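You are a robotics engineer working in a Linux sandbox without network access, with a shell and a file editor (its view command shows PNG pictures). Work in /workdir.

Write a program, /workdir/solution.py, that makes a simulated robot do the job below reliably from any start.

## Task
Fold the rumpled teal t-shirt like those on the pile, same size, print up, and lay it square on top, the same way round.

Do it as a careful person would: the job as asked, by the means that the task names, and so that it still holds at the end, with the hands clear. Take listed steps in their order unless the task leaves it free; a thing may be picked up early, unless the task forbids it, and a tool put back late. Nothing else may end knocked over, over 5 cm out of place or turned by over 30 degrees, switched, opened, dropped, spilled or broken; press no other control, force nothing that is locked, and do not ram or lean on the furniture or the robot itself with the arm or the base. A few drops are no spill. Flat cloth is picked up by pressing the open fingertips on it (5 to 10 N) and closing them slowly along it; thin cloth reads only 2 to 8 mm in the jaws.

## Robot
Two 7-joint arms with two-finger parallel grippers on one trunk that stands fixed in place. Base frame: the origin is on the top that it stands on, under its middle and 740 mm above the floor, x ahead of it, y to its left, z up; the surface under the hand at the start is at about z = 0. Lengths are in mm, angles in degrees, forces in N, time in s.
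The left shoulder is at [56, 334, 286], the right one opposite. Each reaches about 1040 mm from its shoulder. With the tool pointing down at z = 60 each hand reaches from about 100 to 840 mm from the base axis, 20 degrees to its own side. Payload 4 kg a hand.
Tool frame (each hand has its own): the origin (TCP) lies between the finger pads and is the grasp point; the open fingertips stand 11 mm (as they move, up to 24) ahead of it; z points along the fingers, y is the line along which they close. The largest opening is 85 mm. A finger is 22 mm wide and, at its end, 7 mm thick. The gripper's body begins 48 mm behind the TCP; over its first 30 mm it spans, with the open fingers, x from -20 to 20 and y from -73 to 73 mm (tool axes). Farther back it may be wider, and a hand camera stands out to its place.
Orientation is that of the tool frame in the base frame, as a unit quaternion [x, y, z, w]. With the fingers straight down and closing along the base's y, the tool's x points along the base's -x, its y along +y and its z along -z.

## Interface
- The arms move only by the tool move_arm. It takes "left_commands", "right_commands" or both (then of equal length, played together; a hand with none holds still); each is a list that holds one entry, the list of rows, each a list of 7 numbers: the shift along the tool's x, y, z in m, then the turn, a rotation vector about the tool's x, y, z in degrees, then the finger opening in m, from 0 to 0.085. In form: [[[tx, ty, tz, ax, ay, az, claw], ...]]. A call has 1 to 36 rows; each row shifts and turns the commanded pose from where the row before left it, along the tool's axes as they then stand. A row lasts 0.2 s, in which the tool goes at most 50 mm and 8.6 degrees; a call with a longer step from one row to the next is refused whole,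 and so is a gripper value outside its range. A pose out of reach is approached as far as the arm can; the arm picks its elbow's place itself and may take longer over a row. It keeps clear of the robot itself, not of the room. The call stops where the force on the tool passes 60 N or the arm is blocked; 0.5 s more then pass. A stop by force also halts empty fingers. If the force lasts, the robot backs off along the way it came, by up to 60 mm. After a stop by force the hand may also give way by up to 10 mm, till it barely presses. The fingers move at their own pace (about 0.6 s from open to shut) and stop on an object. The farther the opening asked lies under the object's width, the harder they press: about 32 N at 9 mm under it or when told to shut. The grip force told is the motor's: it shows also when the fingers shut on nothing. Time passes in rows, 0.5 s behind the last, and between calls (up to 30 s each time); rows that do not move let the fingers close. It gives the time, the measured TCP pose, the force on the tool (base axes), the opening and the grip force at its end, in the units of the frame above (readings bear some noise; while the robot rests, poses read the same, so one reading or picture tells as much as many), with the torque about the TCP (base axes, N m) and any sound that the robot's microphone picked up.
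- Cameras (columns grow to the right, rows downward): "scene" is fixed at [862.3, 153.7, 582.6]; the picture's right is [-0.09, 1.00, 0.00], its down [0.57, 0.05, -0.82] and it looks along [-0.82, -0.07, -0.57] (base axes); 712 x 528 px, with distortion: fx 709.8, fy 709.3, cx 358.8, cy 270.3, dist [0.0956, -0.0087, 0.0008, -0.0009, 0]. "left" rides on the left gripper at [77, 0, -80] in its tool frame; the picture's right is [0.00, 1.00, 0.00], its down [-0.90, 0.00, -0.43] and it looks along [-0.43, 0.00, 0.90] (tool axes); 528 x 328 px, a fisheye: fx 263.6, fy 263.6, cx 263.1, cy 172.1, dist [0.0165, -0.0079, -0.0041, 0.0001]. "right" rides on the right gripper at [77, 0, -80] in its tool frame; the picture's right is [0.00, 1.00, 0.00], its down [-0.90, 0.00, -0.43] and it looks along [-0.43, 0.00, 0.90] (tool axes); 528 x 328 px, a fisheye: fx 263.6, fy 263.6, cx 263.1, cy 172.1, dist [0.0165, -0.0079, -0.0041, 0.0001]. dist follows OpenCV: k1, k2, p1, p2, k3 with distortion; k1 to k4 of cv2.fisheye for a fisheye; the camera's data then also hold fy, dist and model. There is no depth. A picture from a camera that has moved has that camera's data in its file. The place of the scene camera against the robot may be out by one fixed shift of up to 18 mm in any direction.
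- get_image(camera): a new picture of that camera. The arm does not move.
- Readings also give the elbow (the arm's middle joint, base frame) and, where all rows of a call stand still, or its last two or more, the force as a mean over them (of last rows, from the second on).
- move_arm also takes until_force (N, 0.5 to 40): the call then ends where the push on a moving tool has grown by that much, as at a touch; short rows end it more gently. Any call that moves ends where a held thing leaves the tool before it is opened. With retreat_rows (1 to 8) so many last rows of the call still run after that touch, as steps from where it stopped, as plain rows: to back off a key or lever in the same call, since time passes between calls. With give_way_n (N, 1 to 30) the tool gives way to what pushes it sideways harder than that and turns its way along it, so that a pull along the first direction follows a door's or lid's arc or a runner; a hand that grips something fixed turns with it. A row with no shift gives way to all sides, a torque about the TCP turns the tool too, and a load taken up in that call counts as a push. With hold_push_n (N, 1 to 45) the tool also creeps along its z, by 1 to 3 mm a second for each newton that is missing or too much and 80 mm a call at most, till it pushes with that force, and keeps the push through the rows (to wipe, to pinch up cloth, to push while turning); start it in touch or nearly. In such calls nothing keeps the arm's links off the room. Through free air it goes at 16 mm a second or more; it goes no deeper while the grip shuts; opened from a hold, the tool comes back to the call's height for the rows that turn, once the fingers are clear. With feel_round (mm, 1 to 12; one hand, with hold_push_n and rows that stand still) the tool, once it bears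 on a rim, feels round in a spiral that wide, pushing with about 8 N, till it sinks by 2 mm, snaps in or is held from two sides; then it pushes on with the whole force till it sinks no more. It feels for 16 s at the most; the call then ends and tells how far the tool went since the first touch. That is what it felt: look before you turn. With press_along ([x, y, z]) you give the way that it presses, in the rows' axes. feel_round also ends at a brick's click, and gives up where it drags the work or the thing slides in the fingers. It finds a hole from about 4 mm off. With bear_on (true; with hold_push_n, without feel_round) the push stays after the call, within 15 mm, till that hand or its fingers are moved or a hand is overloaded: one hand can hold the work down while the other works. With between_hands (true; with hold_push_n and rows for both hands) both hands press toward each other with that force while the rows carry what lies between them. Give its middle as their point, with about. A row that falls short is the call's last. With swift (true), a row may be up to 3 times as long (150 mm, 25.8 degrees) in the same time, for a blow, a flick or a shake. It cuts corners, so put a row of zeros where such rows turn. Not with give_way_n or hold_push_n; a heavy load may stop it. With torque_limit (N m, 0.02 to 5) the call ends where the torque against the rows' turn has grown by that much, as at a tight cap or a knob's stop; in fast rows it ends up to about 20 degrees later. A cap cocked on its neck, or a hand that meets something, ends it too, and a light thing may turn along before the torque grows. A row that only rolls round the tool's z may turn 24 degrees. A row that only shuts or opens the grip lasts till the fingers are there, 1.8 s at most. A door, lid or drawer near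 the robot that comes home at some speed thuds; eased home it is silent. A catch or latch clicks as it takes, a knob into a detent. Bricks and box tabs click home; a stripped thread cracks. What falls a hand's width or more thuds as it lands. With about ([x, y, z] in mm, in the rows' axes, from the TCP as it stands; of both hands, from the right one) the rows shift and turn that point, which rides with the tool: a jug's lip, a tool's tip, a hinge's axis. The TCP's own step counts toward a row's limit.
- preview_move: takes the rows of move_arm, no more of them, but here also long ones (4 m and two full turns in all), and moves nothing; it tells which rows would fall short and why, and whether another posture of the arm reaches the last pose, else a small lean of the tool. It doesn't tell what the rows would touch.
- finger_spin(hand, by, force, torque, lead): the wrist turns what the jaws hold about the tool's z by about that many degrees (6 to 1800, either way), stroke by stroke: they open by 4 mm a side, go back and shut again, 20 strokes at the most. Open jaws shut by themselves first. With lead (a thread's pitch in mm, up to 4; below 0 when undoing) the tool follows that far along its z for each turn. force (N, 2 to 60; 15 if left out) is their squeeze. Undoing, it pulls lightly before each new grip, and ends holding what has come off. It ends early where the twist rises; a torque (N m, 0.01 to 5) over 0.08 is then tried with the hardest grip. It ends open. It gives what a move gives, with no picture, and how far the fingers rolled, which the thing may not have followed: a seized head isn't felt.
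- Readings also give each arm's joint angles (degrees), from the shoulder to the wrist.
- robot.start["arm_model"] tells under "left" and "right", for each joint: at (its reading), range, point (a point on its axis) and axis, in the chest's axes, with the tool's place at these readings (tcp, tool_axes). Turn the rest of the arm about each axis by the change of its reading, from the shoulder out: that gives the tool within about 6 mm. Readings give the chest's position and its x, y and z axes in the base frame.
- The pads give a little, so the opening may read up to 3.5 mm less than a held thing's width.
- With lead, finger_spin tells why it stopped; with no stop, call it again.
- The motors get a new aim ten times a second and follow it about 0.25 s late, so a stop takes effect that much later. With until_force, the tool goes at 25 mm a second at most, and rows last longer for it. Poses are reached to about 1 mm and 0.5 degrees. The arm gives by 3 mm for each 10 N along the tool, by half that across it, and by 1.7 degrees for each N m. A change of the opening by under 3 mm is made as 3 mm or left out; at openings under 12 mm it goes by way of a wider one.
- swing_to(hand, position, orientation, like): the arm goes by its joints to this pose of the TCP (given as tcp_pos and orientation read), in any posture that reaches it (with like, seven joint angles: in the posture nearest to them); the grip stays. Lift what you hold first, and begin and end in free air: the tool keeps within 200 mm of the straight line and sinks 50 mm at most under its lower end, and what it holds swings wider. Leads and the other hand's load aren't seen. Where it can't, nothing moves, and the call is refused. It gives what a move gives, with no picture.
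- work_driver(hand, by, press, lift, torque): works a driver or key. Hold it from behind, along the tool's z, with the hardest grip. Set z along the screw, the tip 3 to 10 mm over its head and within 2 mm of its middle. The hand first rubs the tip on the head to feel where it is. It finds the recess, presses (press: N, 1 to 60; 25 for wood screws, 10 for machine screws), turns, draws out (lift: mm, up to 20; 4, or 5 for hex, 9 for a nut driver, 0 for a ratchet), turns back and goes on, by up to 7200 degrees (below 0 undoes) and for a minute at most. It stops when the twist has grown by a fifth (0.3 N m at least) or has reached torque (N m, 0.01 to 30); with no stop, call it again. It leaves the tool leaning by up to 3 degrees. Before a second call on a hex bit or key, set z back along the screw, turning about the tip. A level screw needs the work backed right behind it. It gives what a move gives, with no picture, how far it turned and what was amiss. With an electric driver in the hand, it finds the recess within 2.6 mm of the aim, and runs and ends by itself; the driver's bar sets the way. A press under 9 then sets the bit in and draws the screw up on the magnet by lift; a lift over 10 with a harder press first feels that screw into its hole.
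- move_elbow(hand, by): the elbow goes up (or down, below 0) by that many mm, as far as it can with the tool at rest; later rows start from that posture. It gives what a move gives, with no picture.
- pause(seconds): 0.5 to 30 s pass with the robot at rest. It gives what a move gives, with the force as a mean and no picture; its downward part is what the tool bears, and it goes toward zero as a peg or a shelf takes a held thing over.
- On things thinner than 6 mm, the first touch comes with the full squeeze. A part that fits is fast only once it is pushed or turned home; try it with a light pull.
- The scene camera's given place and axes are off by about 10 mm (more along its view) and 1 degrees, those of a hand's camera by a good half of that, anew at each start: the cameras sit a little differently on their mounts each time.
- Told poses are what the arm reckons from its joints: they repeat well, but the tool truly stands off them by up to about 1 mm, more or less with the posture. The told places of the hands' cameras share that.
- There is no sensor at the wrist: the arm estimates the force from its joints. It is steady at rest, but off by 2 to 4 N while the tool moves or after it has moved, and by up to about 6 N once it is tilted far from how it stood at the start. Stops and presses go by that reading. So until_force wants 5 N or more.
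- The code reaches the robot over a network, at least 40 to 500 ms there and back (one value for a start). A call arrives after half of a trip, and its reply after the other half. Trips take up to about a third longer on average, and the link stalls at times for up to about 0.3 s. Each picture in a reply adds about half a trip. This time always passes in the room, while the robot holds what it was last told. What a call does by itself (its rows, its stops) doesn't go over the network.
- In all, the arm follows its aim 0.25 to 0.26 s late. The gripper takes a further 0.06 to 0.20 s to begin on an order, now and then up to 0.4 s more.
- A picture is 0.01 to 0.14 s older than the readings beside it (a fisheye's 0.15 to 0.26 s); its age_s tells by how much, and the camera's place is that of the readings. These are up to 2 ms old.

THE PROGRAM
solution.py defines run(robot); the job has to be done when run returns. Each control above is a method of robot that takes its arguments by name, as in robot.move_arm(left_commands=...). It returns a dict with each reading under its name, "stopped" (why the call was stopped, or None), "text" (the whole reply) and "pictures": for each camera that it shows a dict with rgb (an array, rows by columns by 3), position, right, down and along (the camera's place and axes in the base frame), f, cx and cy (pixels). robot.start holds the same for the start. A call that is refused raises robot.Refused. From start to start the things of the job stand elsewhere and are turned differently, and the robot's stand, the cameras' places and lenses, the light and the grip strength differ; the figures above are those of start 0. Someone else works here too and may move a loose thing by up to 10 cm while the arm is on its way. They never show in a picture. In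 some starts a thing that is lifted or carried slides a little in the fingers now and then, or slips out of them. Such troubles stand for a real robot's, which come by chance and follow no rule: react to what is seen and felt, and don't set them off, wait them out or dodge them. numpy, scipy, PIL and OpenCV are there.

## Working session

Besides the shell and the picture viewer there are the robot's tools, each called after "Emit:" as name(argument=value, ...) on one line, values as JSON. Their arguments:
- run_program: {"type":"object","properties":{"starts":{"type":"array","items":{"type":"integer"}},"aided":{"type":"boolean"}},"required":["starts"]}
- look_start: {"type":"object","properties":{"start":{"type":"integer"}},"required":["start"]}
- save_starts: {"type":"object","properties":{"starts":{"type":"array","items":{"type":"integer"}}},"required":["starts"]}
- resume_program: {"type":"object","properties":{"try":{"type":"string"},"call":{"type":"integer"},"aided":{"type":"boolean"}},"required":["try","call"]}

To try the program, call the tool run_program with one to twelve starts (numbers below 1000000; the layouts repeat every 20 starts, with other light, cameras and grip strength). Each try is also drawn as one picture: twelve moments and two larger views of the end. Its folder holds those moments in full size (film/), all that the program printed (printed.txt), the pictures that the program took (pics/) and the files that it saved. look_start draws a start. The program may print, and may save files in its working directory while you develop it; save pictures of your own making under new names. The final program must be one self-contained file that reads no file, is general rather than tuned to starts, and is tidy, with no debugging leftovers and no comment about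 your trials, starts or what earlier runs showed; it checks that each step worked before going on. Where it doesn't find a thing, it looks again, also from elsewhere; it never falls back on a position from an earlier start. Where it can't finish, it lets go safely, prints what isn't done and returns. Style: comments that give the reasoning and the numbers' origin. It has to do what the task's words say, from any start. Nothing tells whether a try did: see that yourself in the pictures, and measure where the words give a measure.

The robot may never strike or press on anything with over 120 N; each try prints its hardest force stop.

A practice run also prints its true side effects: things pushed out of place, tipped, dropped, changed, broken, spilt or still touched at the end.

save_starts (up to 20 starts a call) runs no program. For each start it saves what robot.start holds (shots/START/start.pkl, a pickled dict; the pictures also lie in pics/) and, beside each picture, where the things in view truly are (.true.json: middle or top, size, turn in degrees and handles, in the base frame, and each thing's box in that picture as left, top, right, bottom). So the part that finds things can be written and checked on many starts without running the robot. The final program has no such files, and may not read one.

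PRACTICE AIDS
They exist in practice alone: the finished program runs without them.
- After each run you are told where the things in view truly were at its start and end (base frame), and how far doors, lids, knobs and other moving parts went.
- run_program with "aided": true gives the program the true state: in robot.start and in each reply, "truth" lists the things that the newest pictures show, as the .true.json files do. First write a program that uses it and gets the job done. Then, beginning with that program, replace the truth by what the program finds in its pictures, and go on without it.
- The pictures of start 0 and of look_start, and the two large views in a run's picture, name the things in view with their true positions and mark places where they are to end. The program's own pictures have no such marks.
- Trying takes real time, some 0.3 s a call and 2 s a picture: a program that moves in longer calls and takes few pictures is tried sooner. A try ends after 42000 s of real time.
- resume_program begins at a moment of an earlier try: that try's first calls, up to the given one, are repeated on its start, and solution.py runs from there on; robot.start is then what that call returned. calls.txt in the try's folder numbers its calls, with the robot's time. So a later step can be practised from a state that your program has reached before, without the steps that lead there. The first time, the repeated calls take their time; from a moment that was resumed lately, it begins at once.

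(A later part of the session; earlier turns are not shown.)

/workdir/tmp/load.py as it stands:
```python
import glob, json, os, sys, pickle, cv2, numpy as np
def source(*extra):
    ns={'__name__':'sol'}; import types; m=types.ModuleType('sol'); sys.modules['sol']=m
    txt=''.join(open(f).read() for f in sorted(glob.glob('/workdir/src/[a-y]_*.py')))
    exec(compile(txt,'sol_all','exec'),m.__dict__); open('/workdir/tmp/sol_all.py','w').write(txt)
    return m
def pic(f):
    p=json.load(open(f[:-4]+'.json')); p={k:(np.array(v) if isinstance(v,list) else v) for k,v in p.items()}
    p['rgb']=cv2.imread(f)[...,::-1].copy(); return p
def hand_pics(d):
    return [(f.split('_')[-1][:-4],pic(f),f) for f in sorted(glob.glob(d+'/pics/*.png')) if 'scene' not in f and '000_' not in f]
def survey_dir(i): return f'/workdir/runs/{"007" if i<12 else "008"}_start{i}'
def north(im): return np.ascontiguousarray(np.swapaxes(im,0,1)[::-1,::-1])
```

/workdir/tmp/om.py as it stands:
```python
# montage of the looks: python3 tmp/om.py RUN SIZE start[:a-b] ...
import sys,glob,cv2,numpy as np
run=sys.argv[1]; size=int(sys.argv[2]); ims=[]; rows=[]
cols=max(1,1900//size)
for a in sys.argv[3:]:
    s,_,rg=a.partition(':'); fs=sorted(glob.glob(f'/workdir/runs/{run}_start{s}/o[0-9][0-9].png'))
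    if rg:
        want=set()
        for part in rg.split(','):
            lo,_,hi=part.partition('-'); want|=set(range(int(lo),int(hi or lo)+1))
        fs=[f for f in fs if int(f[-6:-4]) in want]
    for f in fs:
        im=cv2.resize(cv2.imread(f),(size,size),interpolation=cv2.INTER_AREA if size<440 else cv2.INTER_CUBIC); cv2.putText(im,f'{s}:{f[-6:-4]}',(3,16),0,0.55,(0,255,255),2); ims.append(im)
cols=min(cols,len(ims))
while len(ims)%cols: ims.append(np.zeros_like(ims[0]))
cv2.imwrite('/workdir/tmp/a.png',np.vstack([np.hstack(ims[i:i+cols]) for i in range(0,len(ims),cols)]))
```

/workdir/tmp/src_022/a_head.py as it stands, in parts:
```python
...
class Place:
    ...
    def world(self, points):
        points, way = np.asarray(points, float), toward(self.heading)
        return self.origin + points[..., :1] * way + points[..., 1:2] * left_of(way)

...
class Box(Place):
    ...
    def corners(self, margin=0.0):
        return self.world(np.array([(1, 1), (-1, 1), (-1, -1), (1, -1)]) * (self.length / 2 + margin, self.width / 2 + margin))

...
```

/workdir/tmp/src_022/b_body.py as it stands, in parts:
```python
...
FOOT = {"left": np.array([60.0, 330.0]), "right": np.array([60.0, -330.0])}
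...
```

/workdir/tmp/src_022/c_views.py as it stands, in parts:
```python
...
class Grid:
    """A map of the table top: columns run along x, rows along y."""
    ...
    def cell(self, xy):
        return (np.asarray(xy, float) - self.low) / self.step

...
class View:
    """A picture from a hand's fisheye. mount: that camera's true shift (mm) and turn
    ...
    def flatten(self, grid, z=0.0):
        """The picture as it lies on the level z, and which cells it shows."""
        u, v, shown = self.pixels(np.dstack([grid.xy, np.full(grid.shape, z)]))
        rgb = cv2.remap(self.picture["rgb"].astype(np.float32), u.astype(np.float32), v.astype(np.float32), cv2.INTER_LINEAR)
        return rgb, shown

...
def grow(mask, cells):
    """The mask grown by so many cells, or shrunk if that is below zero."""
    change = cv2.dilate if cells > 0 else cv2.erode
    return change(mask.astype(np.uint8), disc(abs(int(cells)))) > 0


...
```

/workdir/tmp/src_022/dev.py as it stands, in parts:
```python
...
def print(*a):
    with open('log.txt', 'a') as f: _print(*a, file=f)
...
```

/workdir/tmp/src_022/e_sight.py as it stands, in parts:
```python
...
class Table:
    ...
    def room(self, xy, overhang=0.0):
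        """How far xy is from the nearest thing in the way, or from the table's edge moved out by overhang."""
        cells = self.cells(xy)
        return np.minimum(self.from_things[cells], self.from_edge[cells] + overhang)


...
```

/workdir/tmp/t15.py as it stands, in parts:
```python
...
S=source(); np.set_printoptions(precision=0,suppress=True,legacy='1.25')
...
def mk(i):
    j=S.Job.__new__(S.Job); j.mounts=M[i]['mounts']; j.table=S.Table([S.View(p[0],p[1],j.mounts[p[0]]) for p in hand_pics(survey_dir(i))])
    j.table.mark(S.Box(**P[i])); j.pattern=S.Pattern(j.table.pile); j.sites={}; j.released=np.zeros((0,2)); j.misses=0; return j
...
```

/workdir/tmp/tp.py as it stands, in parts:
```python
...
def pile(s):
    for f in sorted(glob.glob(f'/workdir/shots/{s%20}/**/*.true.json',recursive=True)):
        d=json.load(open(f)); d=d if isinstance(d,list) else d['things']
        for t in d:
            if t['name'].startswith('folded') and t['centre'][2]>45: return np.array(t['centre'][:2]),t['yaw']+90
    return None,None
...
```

View /workdir/tmp/a.png

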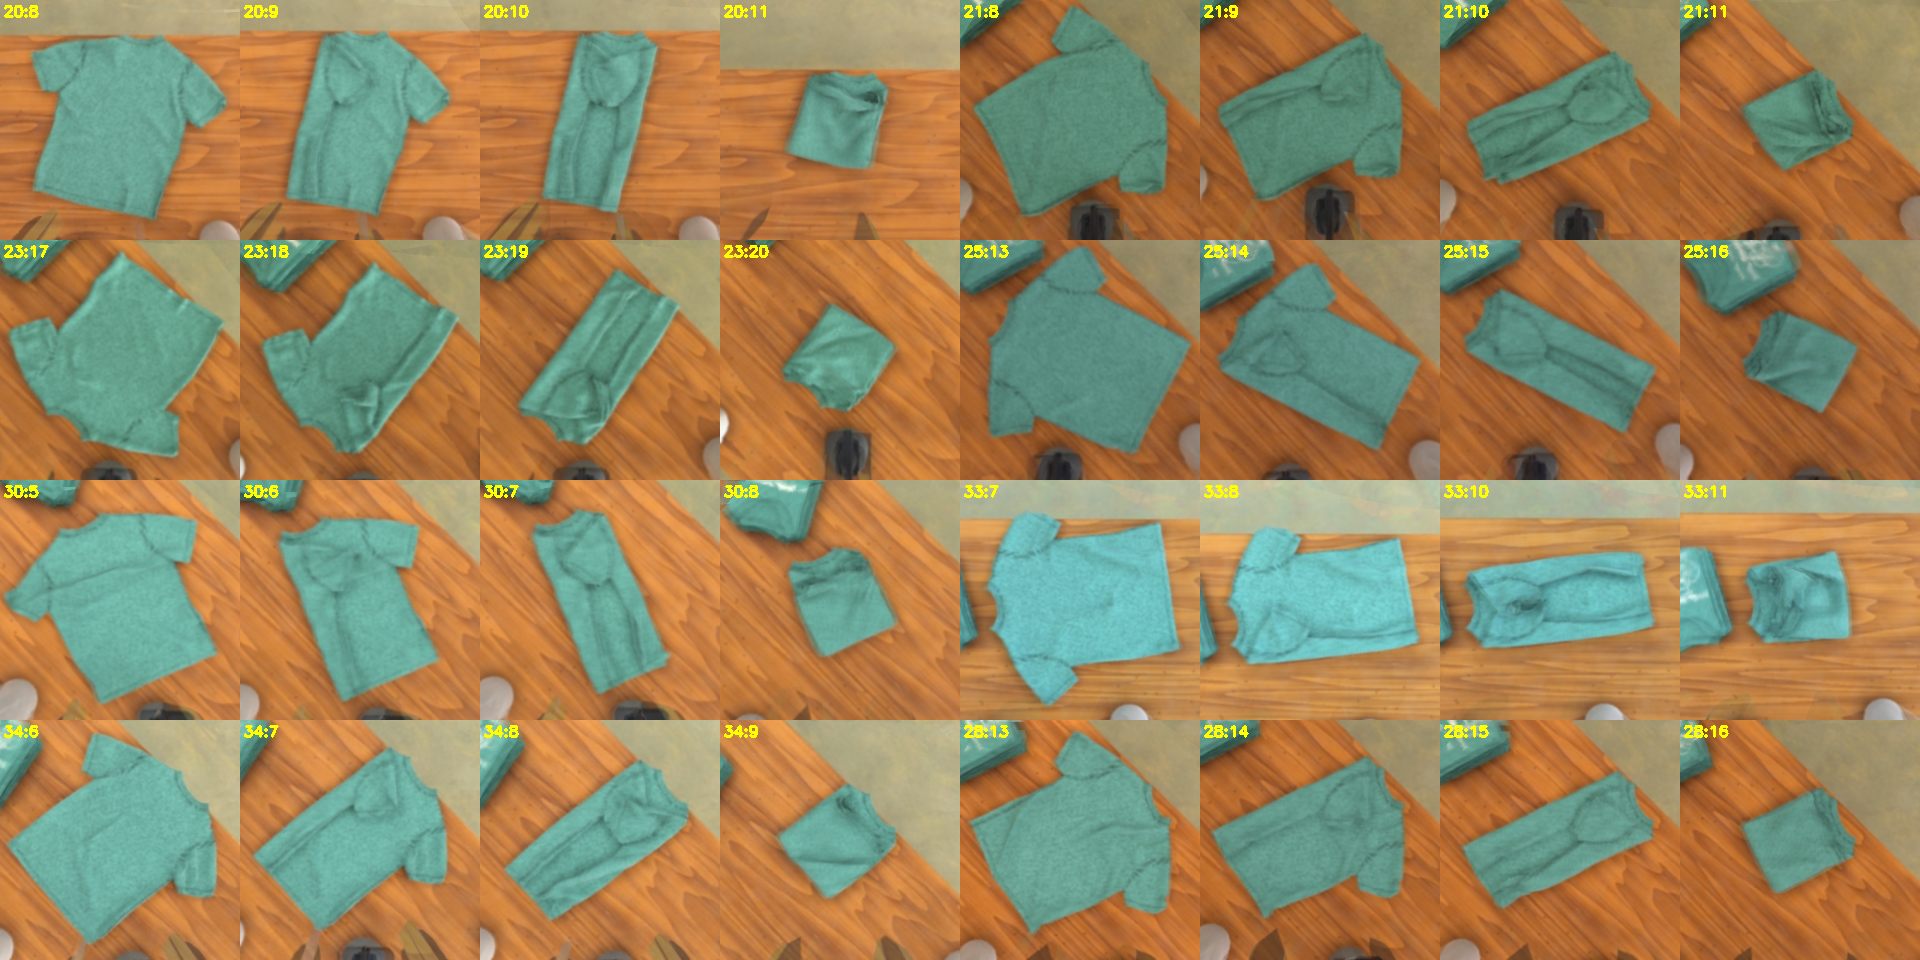

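```bash
cd /workdir && export OMP_NUM_THREADS=1; python3 tmp/om.py 022 315 22:6-9,19-24,28-30,33-37; grep '^fit\|^LOOK' runs/022_start22/log.txt | awk '/^LOOK/{n=$2} /^fit/{if(n<38 && $2>800) printf "%s:%d ", n, $NF}'
```

```text
5:0 6:11400 7:8292 8:736 20:29376 21:26816 22:33272 23:26452 24:0 25:24732 26:28032 27:29980 28:29624 29:23172 30:26144 31:21588 32:22340 33:14796 34:23344 35:14008 36:12444 37:15620 
```

View /workdir/tmp/a.png

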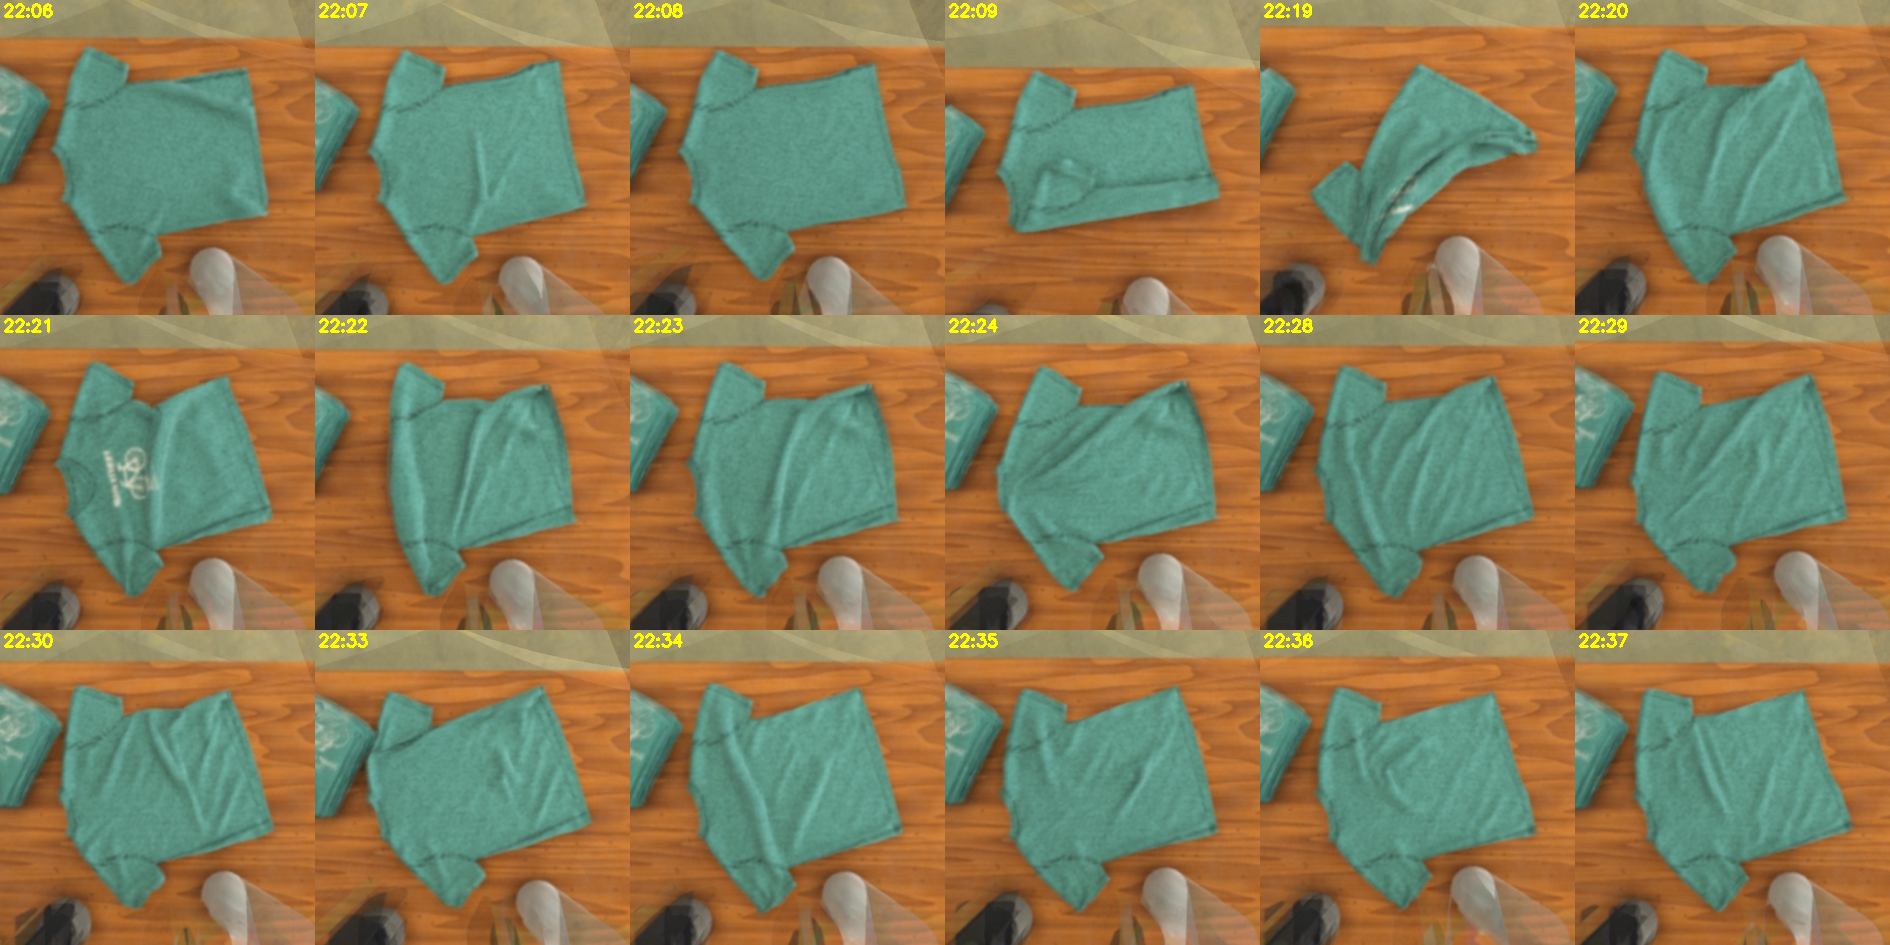

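```bash
cd /workdir && export OMP_NUM_THREADS=1; cat > tmp/t19.py <<'EOF'
import sys; sys.path.insert(0,'/workdir/tmp')
from t15 import *
ims=[]
for i in map(int,sys.argv[1:]):
    j=mk(i); T=j.table; g=S.Grid((-500,-650),(900,800),2.0)
    vs=[S.View(p[0],p[1],j.mounts[p[0]]) for p in hand_pics(survey_dir(i))]; st=[]
    for v in vs:
        rgb,sh=v.flatten(g,0.); rgb[~sh]=np.nan; st.append(rgb)
    im=np.nan_to_num(np.nanmedian(st,0))[...,::-1].astype(np.uint8).copy()
    r=T.room(g.xy)>0; im[r&~S.grow(r,-1)]=(255,255,255)
    cv2.polylines(im,[g.cell(T.pile.corners()).astype(np.int32)],True,(0,0,255),1); cv2.arrowedLine(im,tuple(g.cell(T.pile.origin).astype(int).tolist()),tuple(g.cell(T.pile.world((110,0))).astype(int).tolist()),(0,0,255),2)
    for h in S.HANDS:
        for R in (250,800): cv2.circle(im,tuple(g.cell(S.FOOT[h]).astype(int).tolist()),R//2,(255,255,0),1)
    ims.append(north(im)); print(i,T.pile,[p.mean(0) for p in T.pieces])
cv2.imwrite('/workdir/tmp/a.png',np.hstack(ims))
EOF
python3 tmp/t19.py 15 18 2>/dev/null; python3 - <<'EOF'
import pickle
s=pickle.load(open('/workdir/shots/15/start.pkl','rb'))
for h in ('left','right'): print(h,[j['range'] for j in (s['arm_model'][h]['joints'] if 'joints' in s['arm_model'][h] else [])] or s['arm_model'][h])
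EOF
```

```text
15 Box(origin=array([274., 184.]), heading=147.52880477905273, length=221.0, width=185.0, top=58.0) [array([272., 187.]), array([163., -57.])]
18 Box(origin=array([-82., 192.]), heading=-119.05460357666016, length=221.0, width=185.0, top=58.0) [array([-109.,  205.]), array([213.,  67.])]
left {'at': [30.29, 26.31, -11.18, 62.19, 4.92, 91.87, 139.77], 'range': [[-175.0, 175.0], [-126.0, 126.0], [-175.0, 175.0], [2.0, 145.0], [-175.0, 175.0], [-117.0, 117.0], [-175.0, 175.0]], 'point': [[60.0, 330.0, -128.3], [62.7, 334.6, 0.0], [146.4, 293.1, 188.6], [222.9, 241.3, 377.8], [377.9, 102.0, 385.3], [458.7, 33.6, 388.9], [458.7, 33.3, 221.4]], 'axis': [[0.0, 0.0, -1.0], [0.5043, 0.8635, 0.0], [0.3827, -0.2235, 0.8964], [0.6449, 0.7594, -0.086], [0.7637, -0.6447, 0.0336], [0.6451, 0.7641, -0.0003], [0.0006, -0.0009, -1.0]], 'slides': [False, False, False, False, False, False, False], 'tcp': [458.8, 33.2, 79.4], 'tool_axes': [[-1.0, -0.0011, -0.0006], [-0.0011, 1.0, -0.0009], [0.0006, -0.0009, -1.0]]}
right {'at': [15.9, 35.16, 57.39, 78.24, -29.32, 82.08, -139.52], 'range': [[-175.0, 175.0], [-126.0, 126.0], [-175.0, 175.0], [2.0, 145.0], [-175.0, 175.0], [-117.0, 117.0], [-175.0, 175.0]], 'point': [[60.0, -330.0, -128.3], [61.5, -335.2, 0.0], [179.7, -308.1, 172.0], [299.5, -270.4, 340.9], [459.9, -399.9, 309.3], [539.9, -467.8, 294.7], [540.1, -467.7, 127.3]], 'axis': [[0.0, 0.0, 1.0], [-0.274, 0.9617, 0.0], [-0.5538, -0.1578, -0.8176], [0.5146, 0.707, -0.4851], [-0.7537, 0.6427, 0.1371], [0.6488, 0.7609, 0.0], [-0.0006, 0.0005, 1.0]], 'slides': [False, False, False, False, False, False, False], 'tcp': [540.1, -467.8, -14.8], 'tool_axes': [[-1.0, -0.0004, -0.0006], [-0.0004, 1.0, -0.0005], [0.0006, -0.0005, -1.0]]}
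```

View /workdir/tmp/a.png

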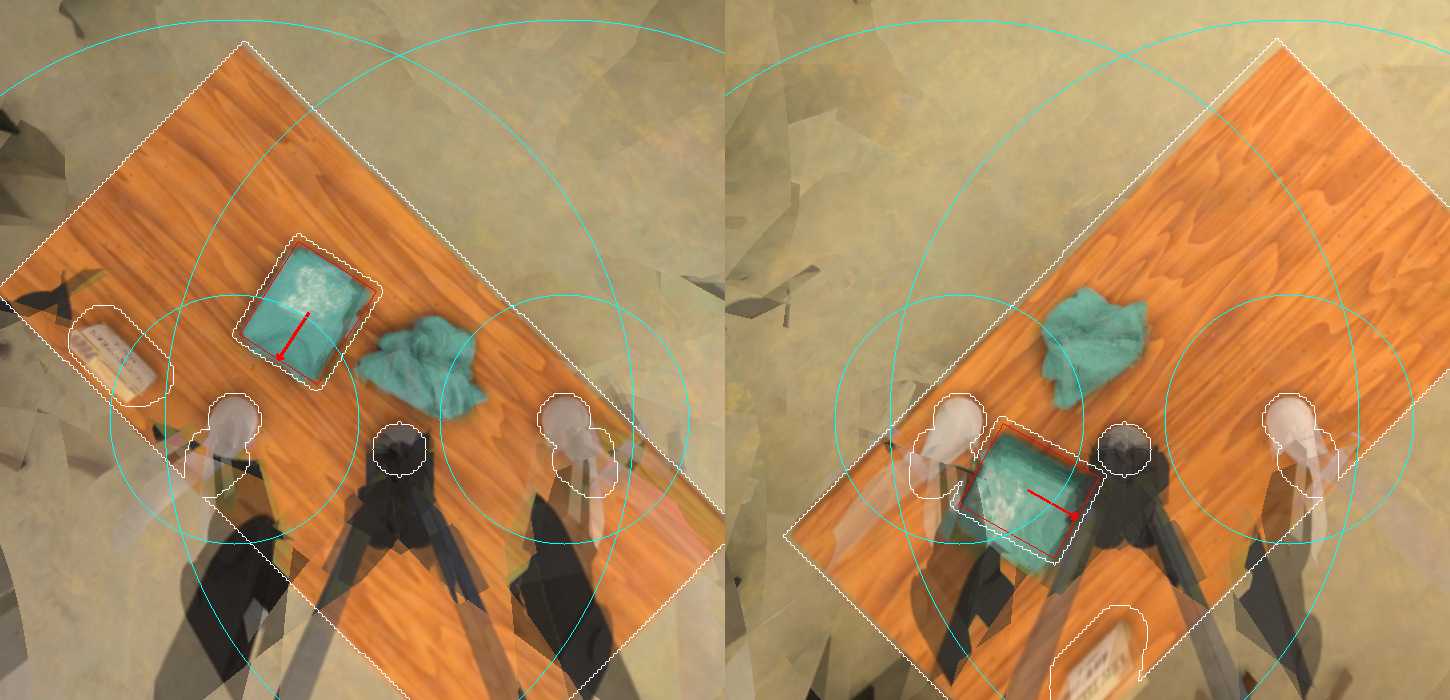

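```bash
cd /workdir; wc -l src/*.py dev/hook.py; cat src/j_job.py
```

```text
   92 src/a_head.py
  211 src/b_body.py
  163 src/c_views.py
  118 src/d_plan.py
   38 src/dev.py
  149 src/e_shirt.py
  138 src/e_sight.py
  107 src/f_hands.py
  145 src/g_ways.py
   79 src/h_sites.py
  293 src/j_job.py
   60 dev/hook.py
 1593 total


# ---------------------------------------------------------------- the job

class Job(Worker):
    def survey(self):
        """Look over the whole table, learn how the hand cameras sit, and find the pile and the shirt."""
        def poses(x, y, z, heading, lean):
            return {h: Pose(np.array([x, y * SIDE[h], z], float), heading * SIDE[h], toward(heading * SIDE[h]) * lean, 85.0) for h in HANDS}

        if not self.arms.swing(poses(400, 330, 480, 0, 22)):
            raise Trouble("the cameras can't be brought over the table")
        views = []
        # Ahead, inward, outward, then two low ones: near and far views together tell a camera's shift from its turn.
        for spot in [(420, 230, 560, -20, 22), (330, 230, 540, -95, 22), (340, 480, 520, 70, 25), (330, 230, 300, -30, 25), (260, 300, 330, 40, 10)]:
            views += self.photos(poses(*spot))
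        for _ in range(2):
            calibrate(views, self.mounts, Grid((-200, -700), (900, 700), 2.0))
        self.table = Table(views)
        found = [entry for piece in self.table.pieces for entry in [folded_shirt(views, piece.mean(0))] if entry[1] is not None]
        if not found:
            raise Trouble("no pile of folded shirts in sight")
        self.table.mark(max(found, key=lambda entry: entry[0])[1])
        others = [piece for piece in self.table.pieces if self.table.pile.distance(piece.mean(0)) > 0]
        if not others:
            raise Trouble("no rumpled shirt in sight")
        self.where, self.sites = others[0].mean(0), {}
        self.measure_pile()
        self.pattern = Pattern(self.table.pile)

    def measure_pile(self):
        """Look at the pile from near by. Gives the views."""
        views = self.look(self.table.pile.origin, 480.0)
        self.note_pile(folded_shirt(views, self.table.pile.origin)[1], 30.0, 0.0)
        return views

    def note_pile(self, box, tolerance, least):
        """Take the box for the pile if it is of the pile's size, and so not run together with other cloth, and has moved by at least so much."""
        pile = self.table.pile
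        if box is not None and max(abs(box.length - pile.length), abs(box.width - pile.width)) < tolerance:
            if norm(box.corners() - pile.corners()).max() > least:
                print('PILE', box)
                self.table.mark(box)
                self.sites = {}

    def find(self, level=4.0):
        """Look at the shirt, and whether the pile is still in its place."""
        elsewhere = iter(np.array([(420.0, 0.0), (280.0, 480.0), (280.0, -480.0)]))
        for _ in range(6):
            views = self.look(self.where)
            self.note_pile(folded_shirt(views, self.table.pile.origin, self.table.pile.top)[1], 12.0, 20.0)
            sight = Sight(views, Grid.round(self.where, 560, 2.0), level, self.table.pile)
            # Even in a heap it covers 30000 square mm. What is much smaller is a part of it that hangs from the pile.
            pieces = [piece for piece in sight.pieces(12000) if (self.table.room(sight.grid.xy[piece]) > -10).mean() > 0.3]
            if pieces:
                cloth, aimed = Cloth(sight, pieces[0]), self.where
                self.where = cloth.middle
                if norm(cloth.middle - aimed) < 170:
                    return cloth
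            elif (spot := next(elsewhere, None)) is not None:
                self.where = spot
            else:
                break
        raise Lost("the shirt is not to be seen on the table")

    def begin(self, choices, tolerance=4.0):
        """The best plan for the choices that the arms can follow, with the hands at its beginning. None if there is none."""
        return next(filter(self.ready, plan_moves(choices, self.table, tolerance)[:2]), None)

    def begin_at(self, places, choices, tries):
        """The same at the first of the places where there is one, and that place."""
        for _, place in itertools.islice(places, tries):
            plan = self.begin(choices(place))
            if plan:
                return plan, place
        return None, None

    def draw_out(self, cloth):
        """Hang the shirt by one corner and trail it out on the table. What hung lowest is a true corner of it, and now lies farthest back."""
        corners = [*cloth.ends()] + [cloth.outermost(toward(way)) for way in range(0, 360, 45)]
        if len(self.released):
            corners.sort(key=lambda corner: -norm(corner - self.released).min())
        for corner in corners:
            bite = cloth.bite(corner, self.misses)
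            if self.table.room(bite[0] + 45 * toward(bite[1])) < 3:
                continue
            plan, lane = self.begin_at(lanes(self.table, cloth.middle), lambda lane: lay_grips(
                [bite], cloth.middle, [lane.origin], lane.heading, hang=510.0, drag=50.0, slack=20.0, gap=self.gap()), 6)
            if plan:
                self.where = lane.world((-220, 0))
                return self.handle(plan)
        raise Trouble("no end of the shirt is within reach")

    def take_off(self):
        """Pinch whatever lies on the pile, and trail it out on the table."""
        pile = self.table.pile
        for spot, turn in itertools.product(np.roll([(-40, 0), (0, 45), (0, -45), (50, 0)], -self.misses, 0), (180, 90)):
            plan, lane = self.begin_at(lanes(self.table, pile.origin), lambda lane: lay_grips(
                [(pile.world(spot), pile.heading + turn)], pile.origin, [lane.origin], lane.heading, hang=400.0, drag=50.0,
                base=pile.top + 8, slack=40.0, gap=44.0), 6)
            if plan:
                self.where = lane.world((-200, 0))
                return self.handle(plan)
        raise Trouble("the shirt can't be taken off the pile")

    def gap(self):
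        return 32.0 + 8 * min(self.misses, 2)

    def spread(self, cloth):
        """Lift the shirt by both ends and lay it down sideways: it then lies open but for one fold along that line."""
        bites = [cloth.bite(corner, self.misses) for corner in cloth.ends()]
        if min(self.table.room(pick + 45 * toward(out)) for pick, out in bites) < 3:
            return False
        half = min(norm(bites[0][0] - bites[1][0]), 450.0) / 2
        plan, place = self.begin_at(spreads(self.table, *cloth.ends()), lambda place: [
            choice for s in (1, -1) for choice in lay_grips(bites, cloth.middle, place.world([(0, s * half), (0, -s * half)]),
                                                            place.heading, hang=310.0, drag=35.0, slack=20.0, gap=self.gap(), wipe=0.0)], 12)
        if plan:
            self.where = place.world((-130, 0))
            self.handle(plan)
        return plan is not None

    def rated(self, sites, done):
        """The first few sites at which the next fold can be done, best first."""
        found = []
        for cost, site in itertools.islice(sites, 16):
            key = (*site.origin, site.heading, *done)
            if key not in self.sites:
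                self.sites[key] = site_cost(site, done, self.table, self.pattern)
            if np.isfinite(self.sites[key]):
                found.append((cost + 6 * self.sites[key], site))
            if len(found) == 7:
                break
        return sorted(found, key=lambda entry: entry[0])

    def lay_flat(self, cloth, fit, side, to):
        """Lift the shirt by the sleeve and the hem of one side and trail it out where it is to be folded, with
        those corners on the side 'to' of it. If that is its other side, it has been turned over."""
        bites = [(pick, fit.place.heading + 90 * side) for pick in fit.side_picks(side)]
        if min(self.table.room(pick + 40 * toward(out)) for pick, out in bites) < 0:
            return False
        ends = self.pattern.side_picks(to)
        sites = self.rated(fold_sites(self.table, self.pattern, [], lambda place: 0.0, 45.0, to), [])
        plan, site = self.begin_at(sites, lambda site: lay_grips(
            bites, cloth.middle, site.world(ends), site.heading + 90 * to, hang=SLEEVE_TIP[1] + abs(ends[:, 1].mean()) + 10,
            drag=60.0, gap=self.gap(), wipe=12.0), 7)
        if plan:
            self.where = site.world((LENGTH / 2, 0))
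            self.handle(plan)
        return plan is not None

    def rub_any(self, options):
        """Do the first of these rubs that the arms can. False if there is none."""
        plan = next(filter(None, map(self.begin, options)), None)
        if plan:
            self.rub(plan)
        return plan is not None

    def open_up(self):
        """Work the shirt open till it lies flat and smooth, print down."""
        stroked = 0
        for _ in range(30):
            cloth = self.find()
            fit = cloth.fit(OUTLINE)[0]
            print_up = len(cloth.ink) * cloth.grid.step ** 2 > 500
            misfits = {s: fit.side_misfits(s) for s in (1, -1)}
            whole = fit.stray < 2000 and fit.missing < 9000 and all(sleeve < 45 and hem < 26 for sleeve, hem in misfits.values())
            print('fit', round(fit.score), fit.place, 'stray', fit.stray, 'missing', fit.missing, np.round(list(misfits.values())).tolist(), print_up, 'area', cloth.area, 'len', norm(np.subtract(*cloth.ends())), 'ridges', fit.ridges()[0] if fit.score > 900 else '')
            try:
                if whole and not print_up:
                    area, ridge, across = fit.ridges()
                    # A pleat shows as a ridge; cloth that is missing without one is folded under.
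                    if area < 2500 + 900 * stroked and fit.missing < 2500:
                        return fit
                    if area > 2500 and stroked < 5 and self.rub_any(strokes(cloth, ridge, across)):
                        stroked += 1
                        continue
                stroked = 0
                # The corners that were last held may have a tuck in them, which a pinch there would keep.
                sides = sorted((s for s in misfits if fit.score > 330 and misfits[s].max() < 52),
                               key=lambda s: misfits[s].sum() + 40 * np.all(norm(fit.side_picks(s)[:, None] - self.released).min(1, initial=999) < 50))
                if any(self.lay_flat(cloth, fit, s, s * turn) for turn in ((-1, 1) if print_up else (1, -1)) for s in sides):
                    continue
                if len(self.released) != 1 or norm(np.subtract(*cloth.ends())) < 440 or not self.spread(cloth):
                    self.draw_out(cloth)
            except Trouble as trouble:
                print(trouble)
        raise Trouble("the shirt would not lie flat")

    def slide(self, fit, done):
        """Slide the shirt a little way, to where the hands can reach its next fold. Gives its new place."""
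        marks = np.array([(0, 150), (0, -150), (LENGTH, 150), (LENGTH, -150)])

        def distance(place):
            moved = norm(place.world(marks) - fit.place.world(marks)).max(-1)
            return 0.7 * moved + 5 * excess(moved - 150) + 10 * excess(25 - moved)

        for _, site in self.rated(fold_sites(self.table, self.pattern, done, distance, 24.0), done):
            if self.rub_any(slides(self.pattern.outline(done), fit.place, site)):
                return site
        raise Trouble("the hands can't reach the next fold")

    def fold(self, fit):
        """Fold in both sides, then the hem up to the shoulders. Gives the shirt's place."""
        pattern, done = self.pattern, []
        for _ in range(10):
            place, plan = fit.place, None
            try:
                for side in (s for s in (1, -1) if s not in done):
                    plan = self.begin(pattern.side_fold(place, side, fit.side_picks(side)), 6.0)
                    if plan:
                        self.handle(plan)
                        done.append(side)
                        break
                if not plan and len(done) == 2 and plan_moves(pattern.carry(pattern.packet(place), self.table.pile), self.table):
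                    plan = self.begin(pattern.hem_fold(place, [fit.end(across, -1) for across in pattern.SPREAD]), 6.0)
                    if plan:
                        self.handle(plan, pin=True, least=1.5)
                        return place
                if not plan:
                    place = self.slide(fit, done)
            except Missed as missed:
                print(missed)
            self.where = place.world((LENGTH / 2, 0))
            fit = Fit(self.find(), pattern.outline(done), place)
            print('fold', done, round(fit.score), fit.place, 'stray', fit.stray, 'missing', fit.missing)
            if fit.stray > 1500 or fit.missing > 4000:
                raise Trouble("a side fold is not straight")
        raise Trouble("the folds did not come off")

    def stack(self, place):
        """Carry the packet to the pile."""
        pattern = self.pattern
        self.measure_pile()
        for _ in range(3):
            self.where = pattern.packet(place).origin
            local = place.local(self.find(10.0).edge)
            low, high = np.percentile(local, (4, 96), axis=0)
            packet = Box(place.world((low + high) / 2), place.heading, *(high - low), 20.0)
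            print('packet', packet, local.min(0), local.max(0), 'hem', pattern.hem)
            if max(abs(packet.length - self.table.pile.length), abs(packet.width - self.table.pile.width)) > 20:
                raise Trouble("the folded shirt is not of the pile's size")
            plan = self.begin(pattern.carry(packet, self.table.pile, self.misses), 10.0)
            if plan is None:
                raise Trouble("the hands can't carry the folded shirt to the pile")
            try:
                # The outer ply alone reads 3 mm, all plies read 8.
                return self.handle(plan, pin=True, turn_back=True, least=5.5)
            except Missed as missed:
                print(missed)
        raise Trouble("the folded shirt can't be picked up")

    def check(self):
        """See that a print lies one shirt higher than before, and that all above the pile keeps to its edges."""
        pile = self.table.pile
        self.where, views = pile.origin, self.look(pile.origin, 480.0)
        self.final = views
        level, agreement = print_level(views, pile.origin)
        grid = Grid.round(pile.origin, 260, 1.5)
        pieces = [grid.xy[piece] for piece in Sight(views, grid, pile.top + 14).pieces(15000) if pile.distance(grid.xy[piece].mean(0)) < 0]
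        ink = grid.xy[Sight(views, grid, level).ink]
        if not pieces or not len(ink) or agreement < 0.6 or level < pile.top + 11:
            raise Trouble("the shirt does not lie print up on the pile")
        local, box = pile.local(pieces[0]), box_round(pieces[0])
        over = np.array([local.max(0), -local.min(0)]) - (pile.length / 2, pile.width / 2)
        filled = len(local) * grid.step ** 2 / (box.length * box.width)
        print('CHECK', level, round(agreement, 2), over.ravel(), round(filled, 3), round(wrap(box.heading - pile.heading, 90), 1), pile.local(ink.mean(0)))
        # The task allows 25 mm; the views are good to about 5.
        if np.abs(over).max() > 20 or abs(pile.local(ink.mean(0))[1]) > 18 or filled < 0.87 or abs(wrap(box.heading - pile.heading, 90)) > 7:
            raise Trouble("the shirt does not lie square on the pile")

    def do(self):
        self.survey()
        lost = False
        for _ in range(8):
            try:
                if lost:
                    self.take_off()
                self.stack(self.fold(self.open_up()))
                return self.check()
            except Trouble as trouble:
                print(trouble)
                lost = isinstance(trouble, Lost)
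        raise Trouble("the shirt is not folded and stacked")


def run(robot):
    job = Job(robot)
    try:
        job.do()
    except Trouble as trouble:
        print("Not done:", trouble)
    job.arms.swing(PARKED)
```

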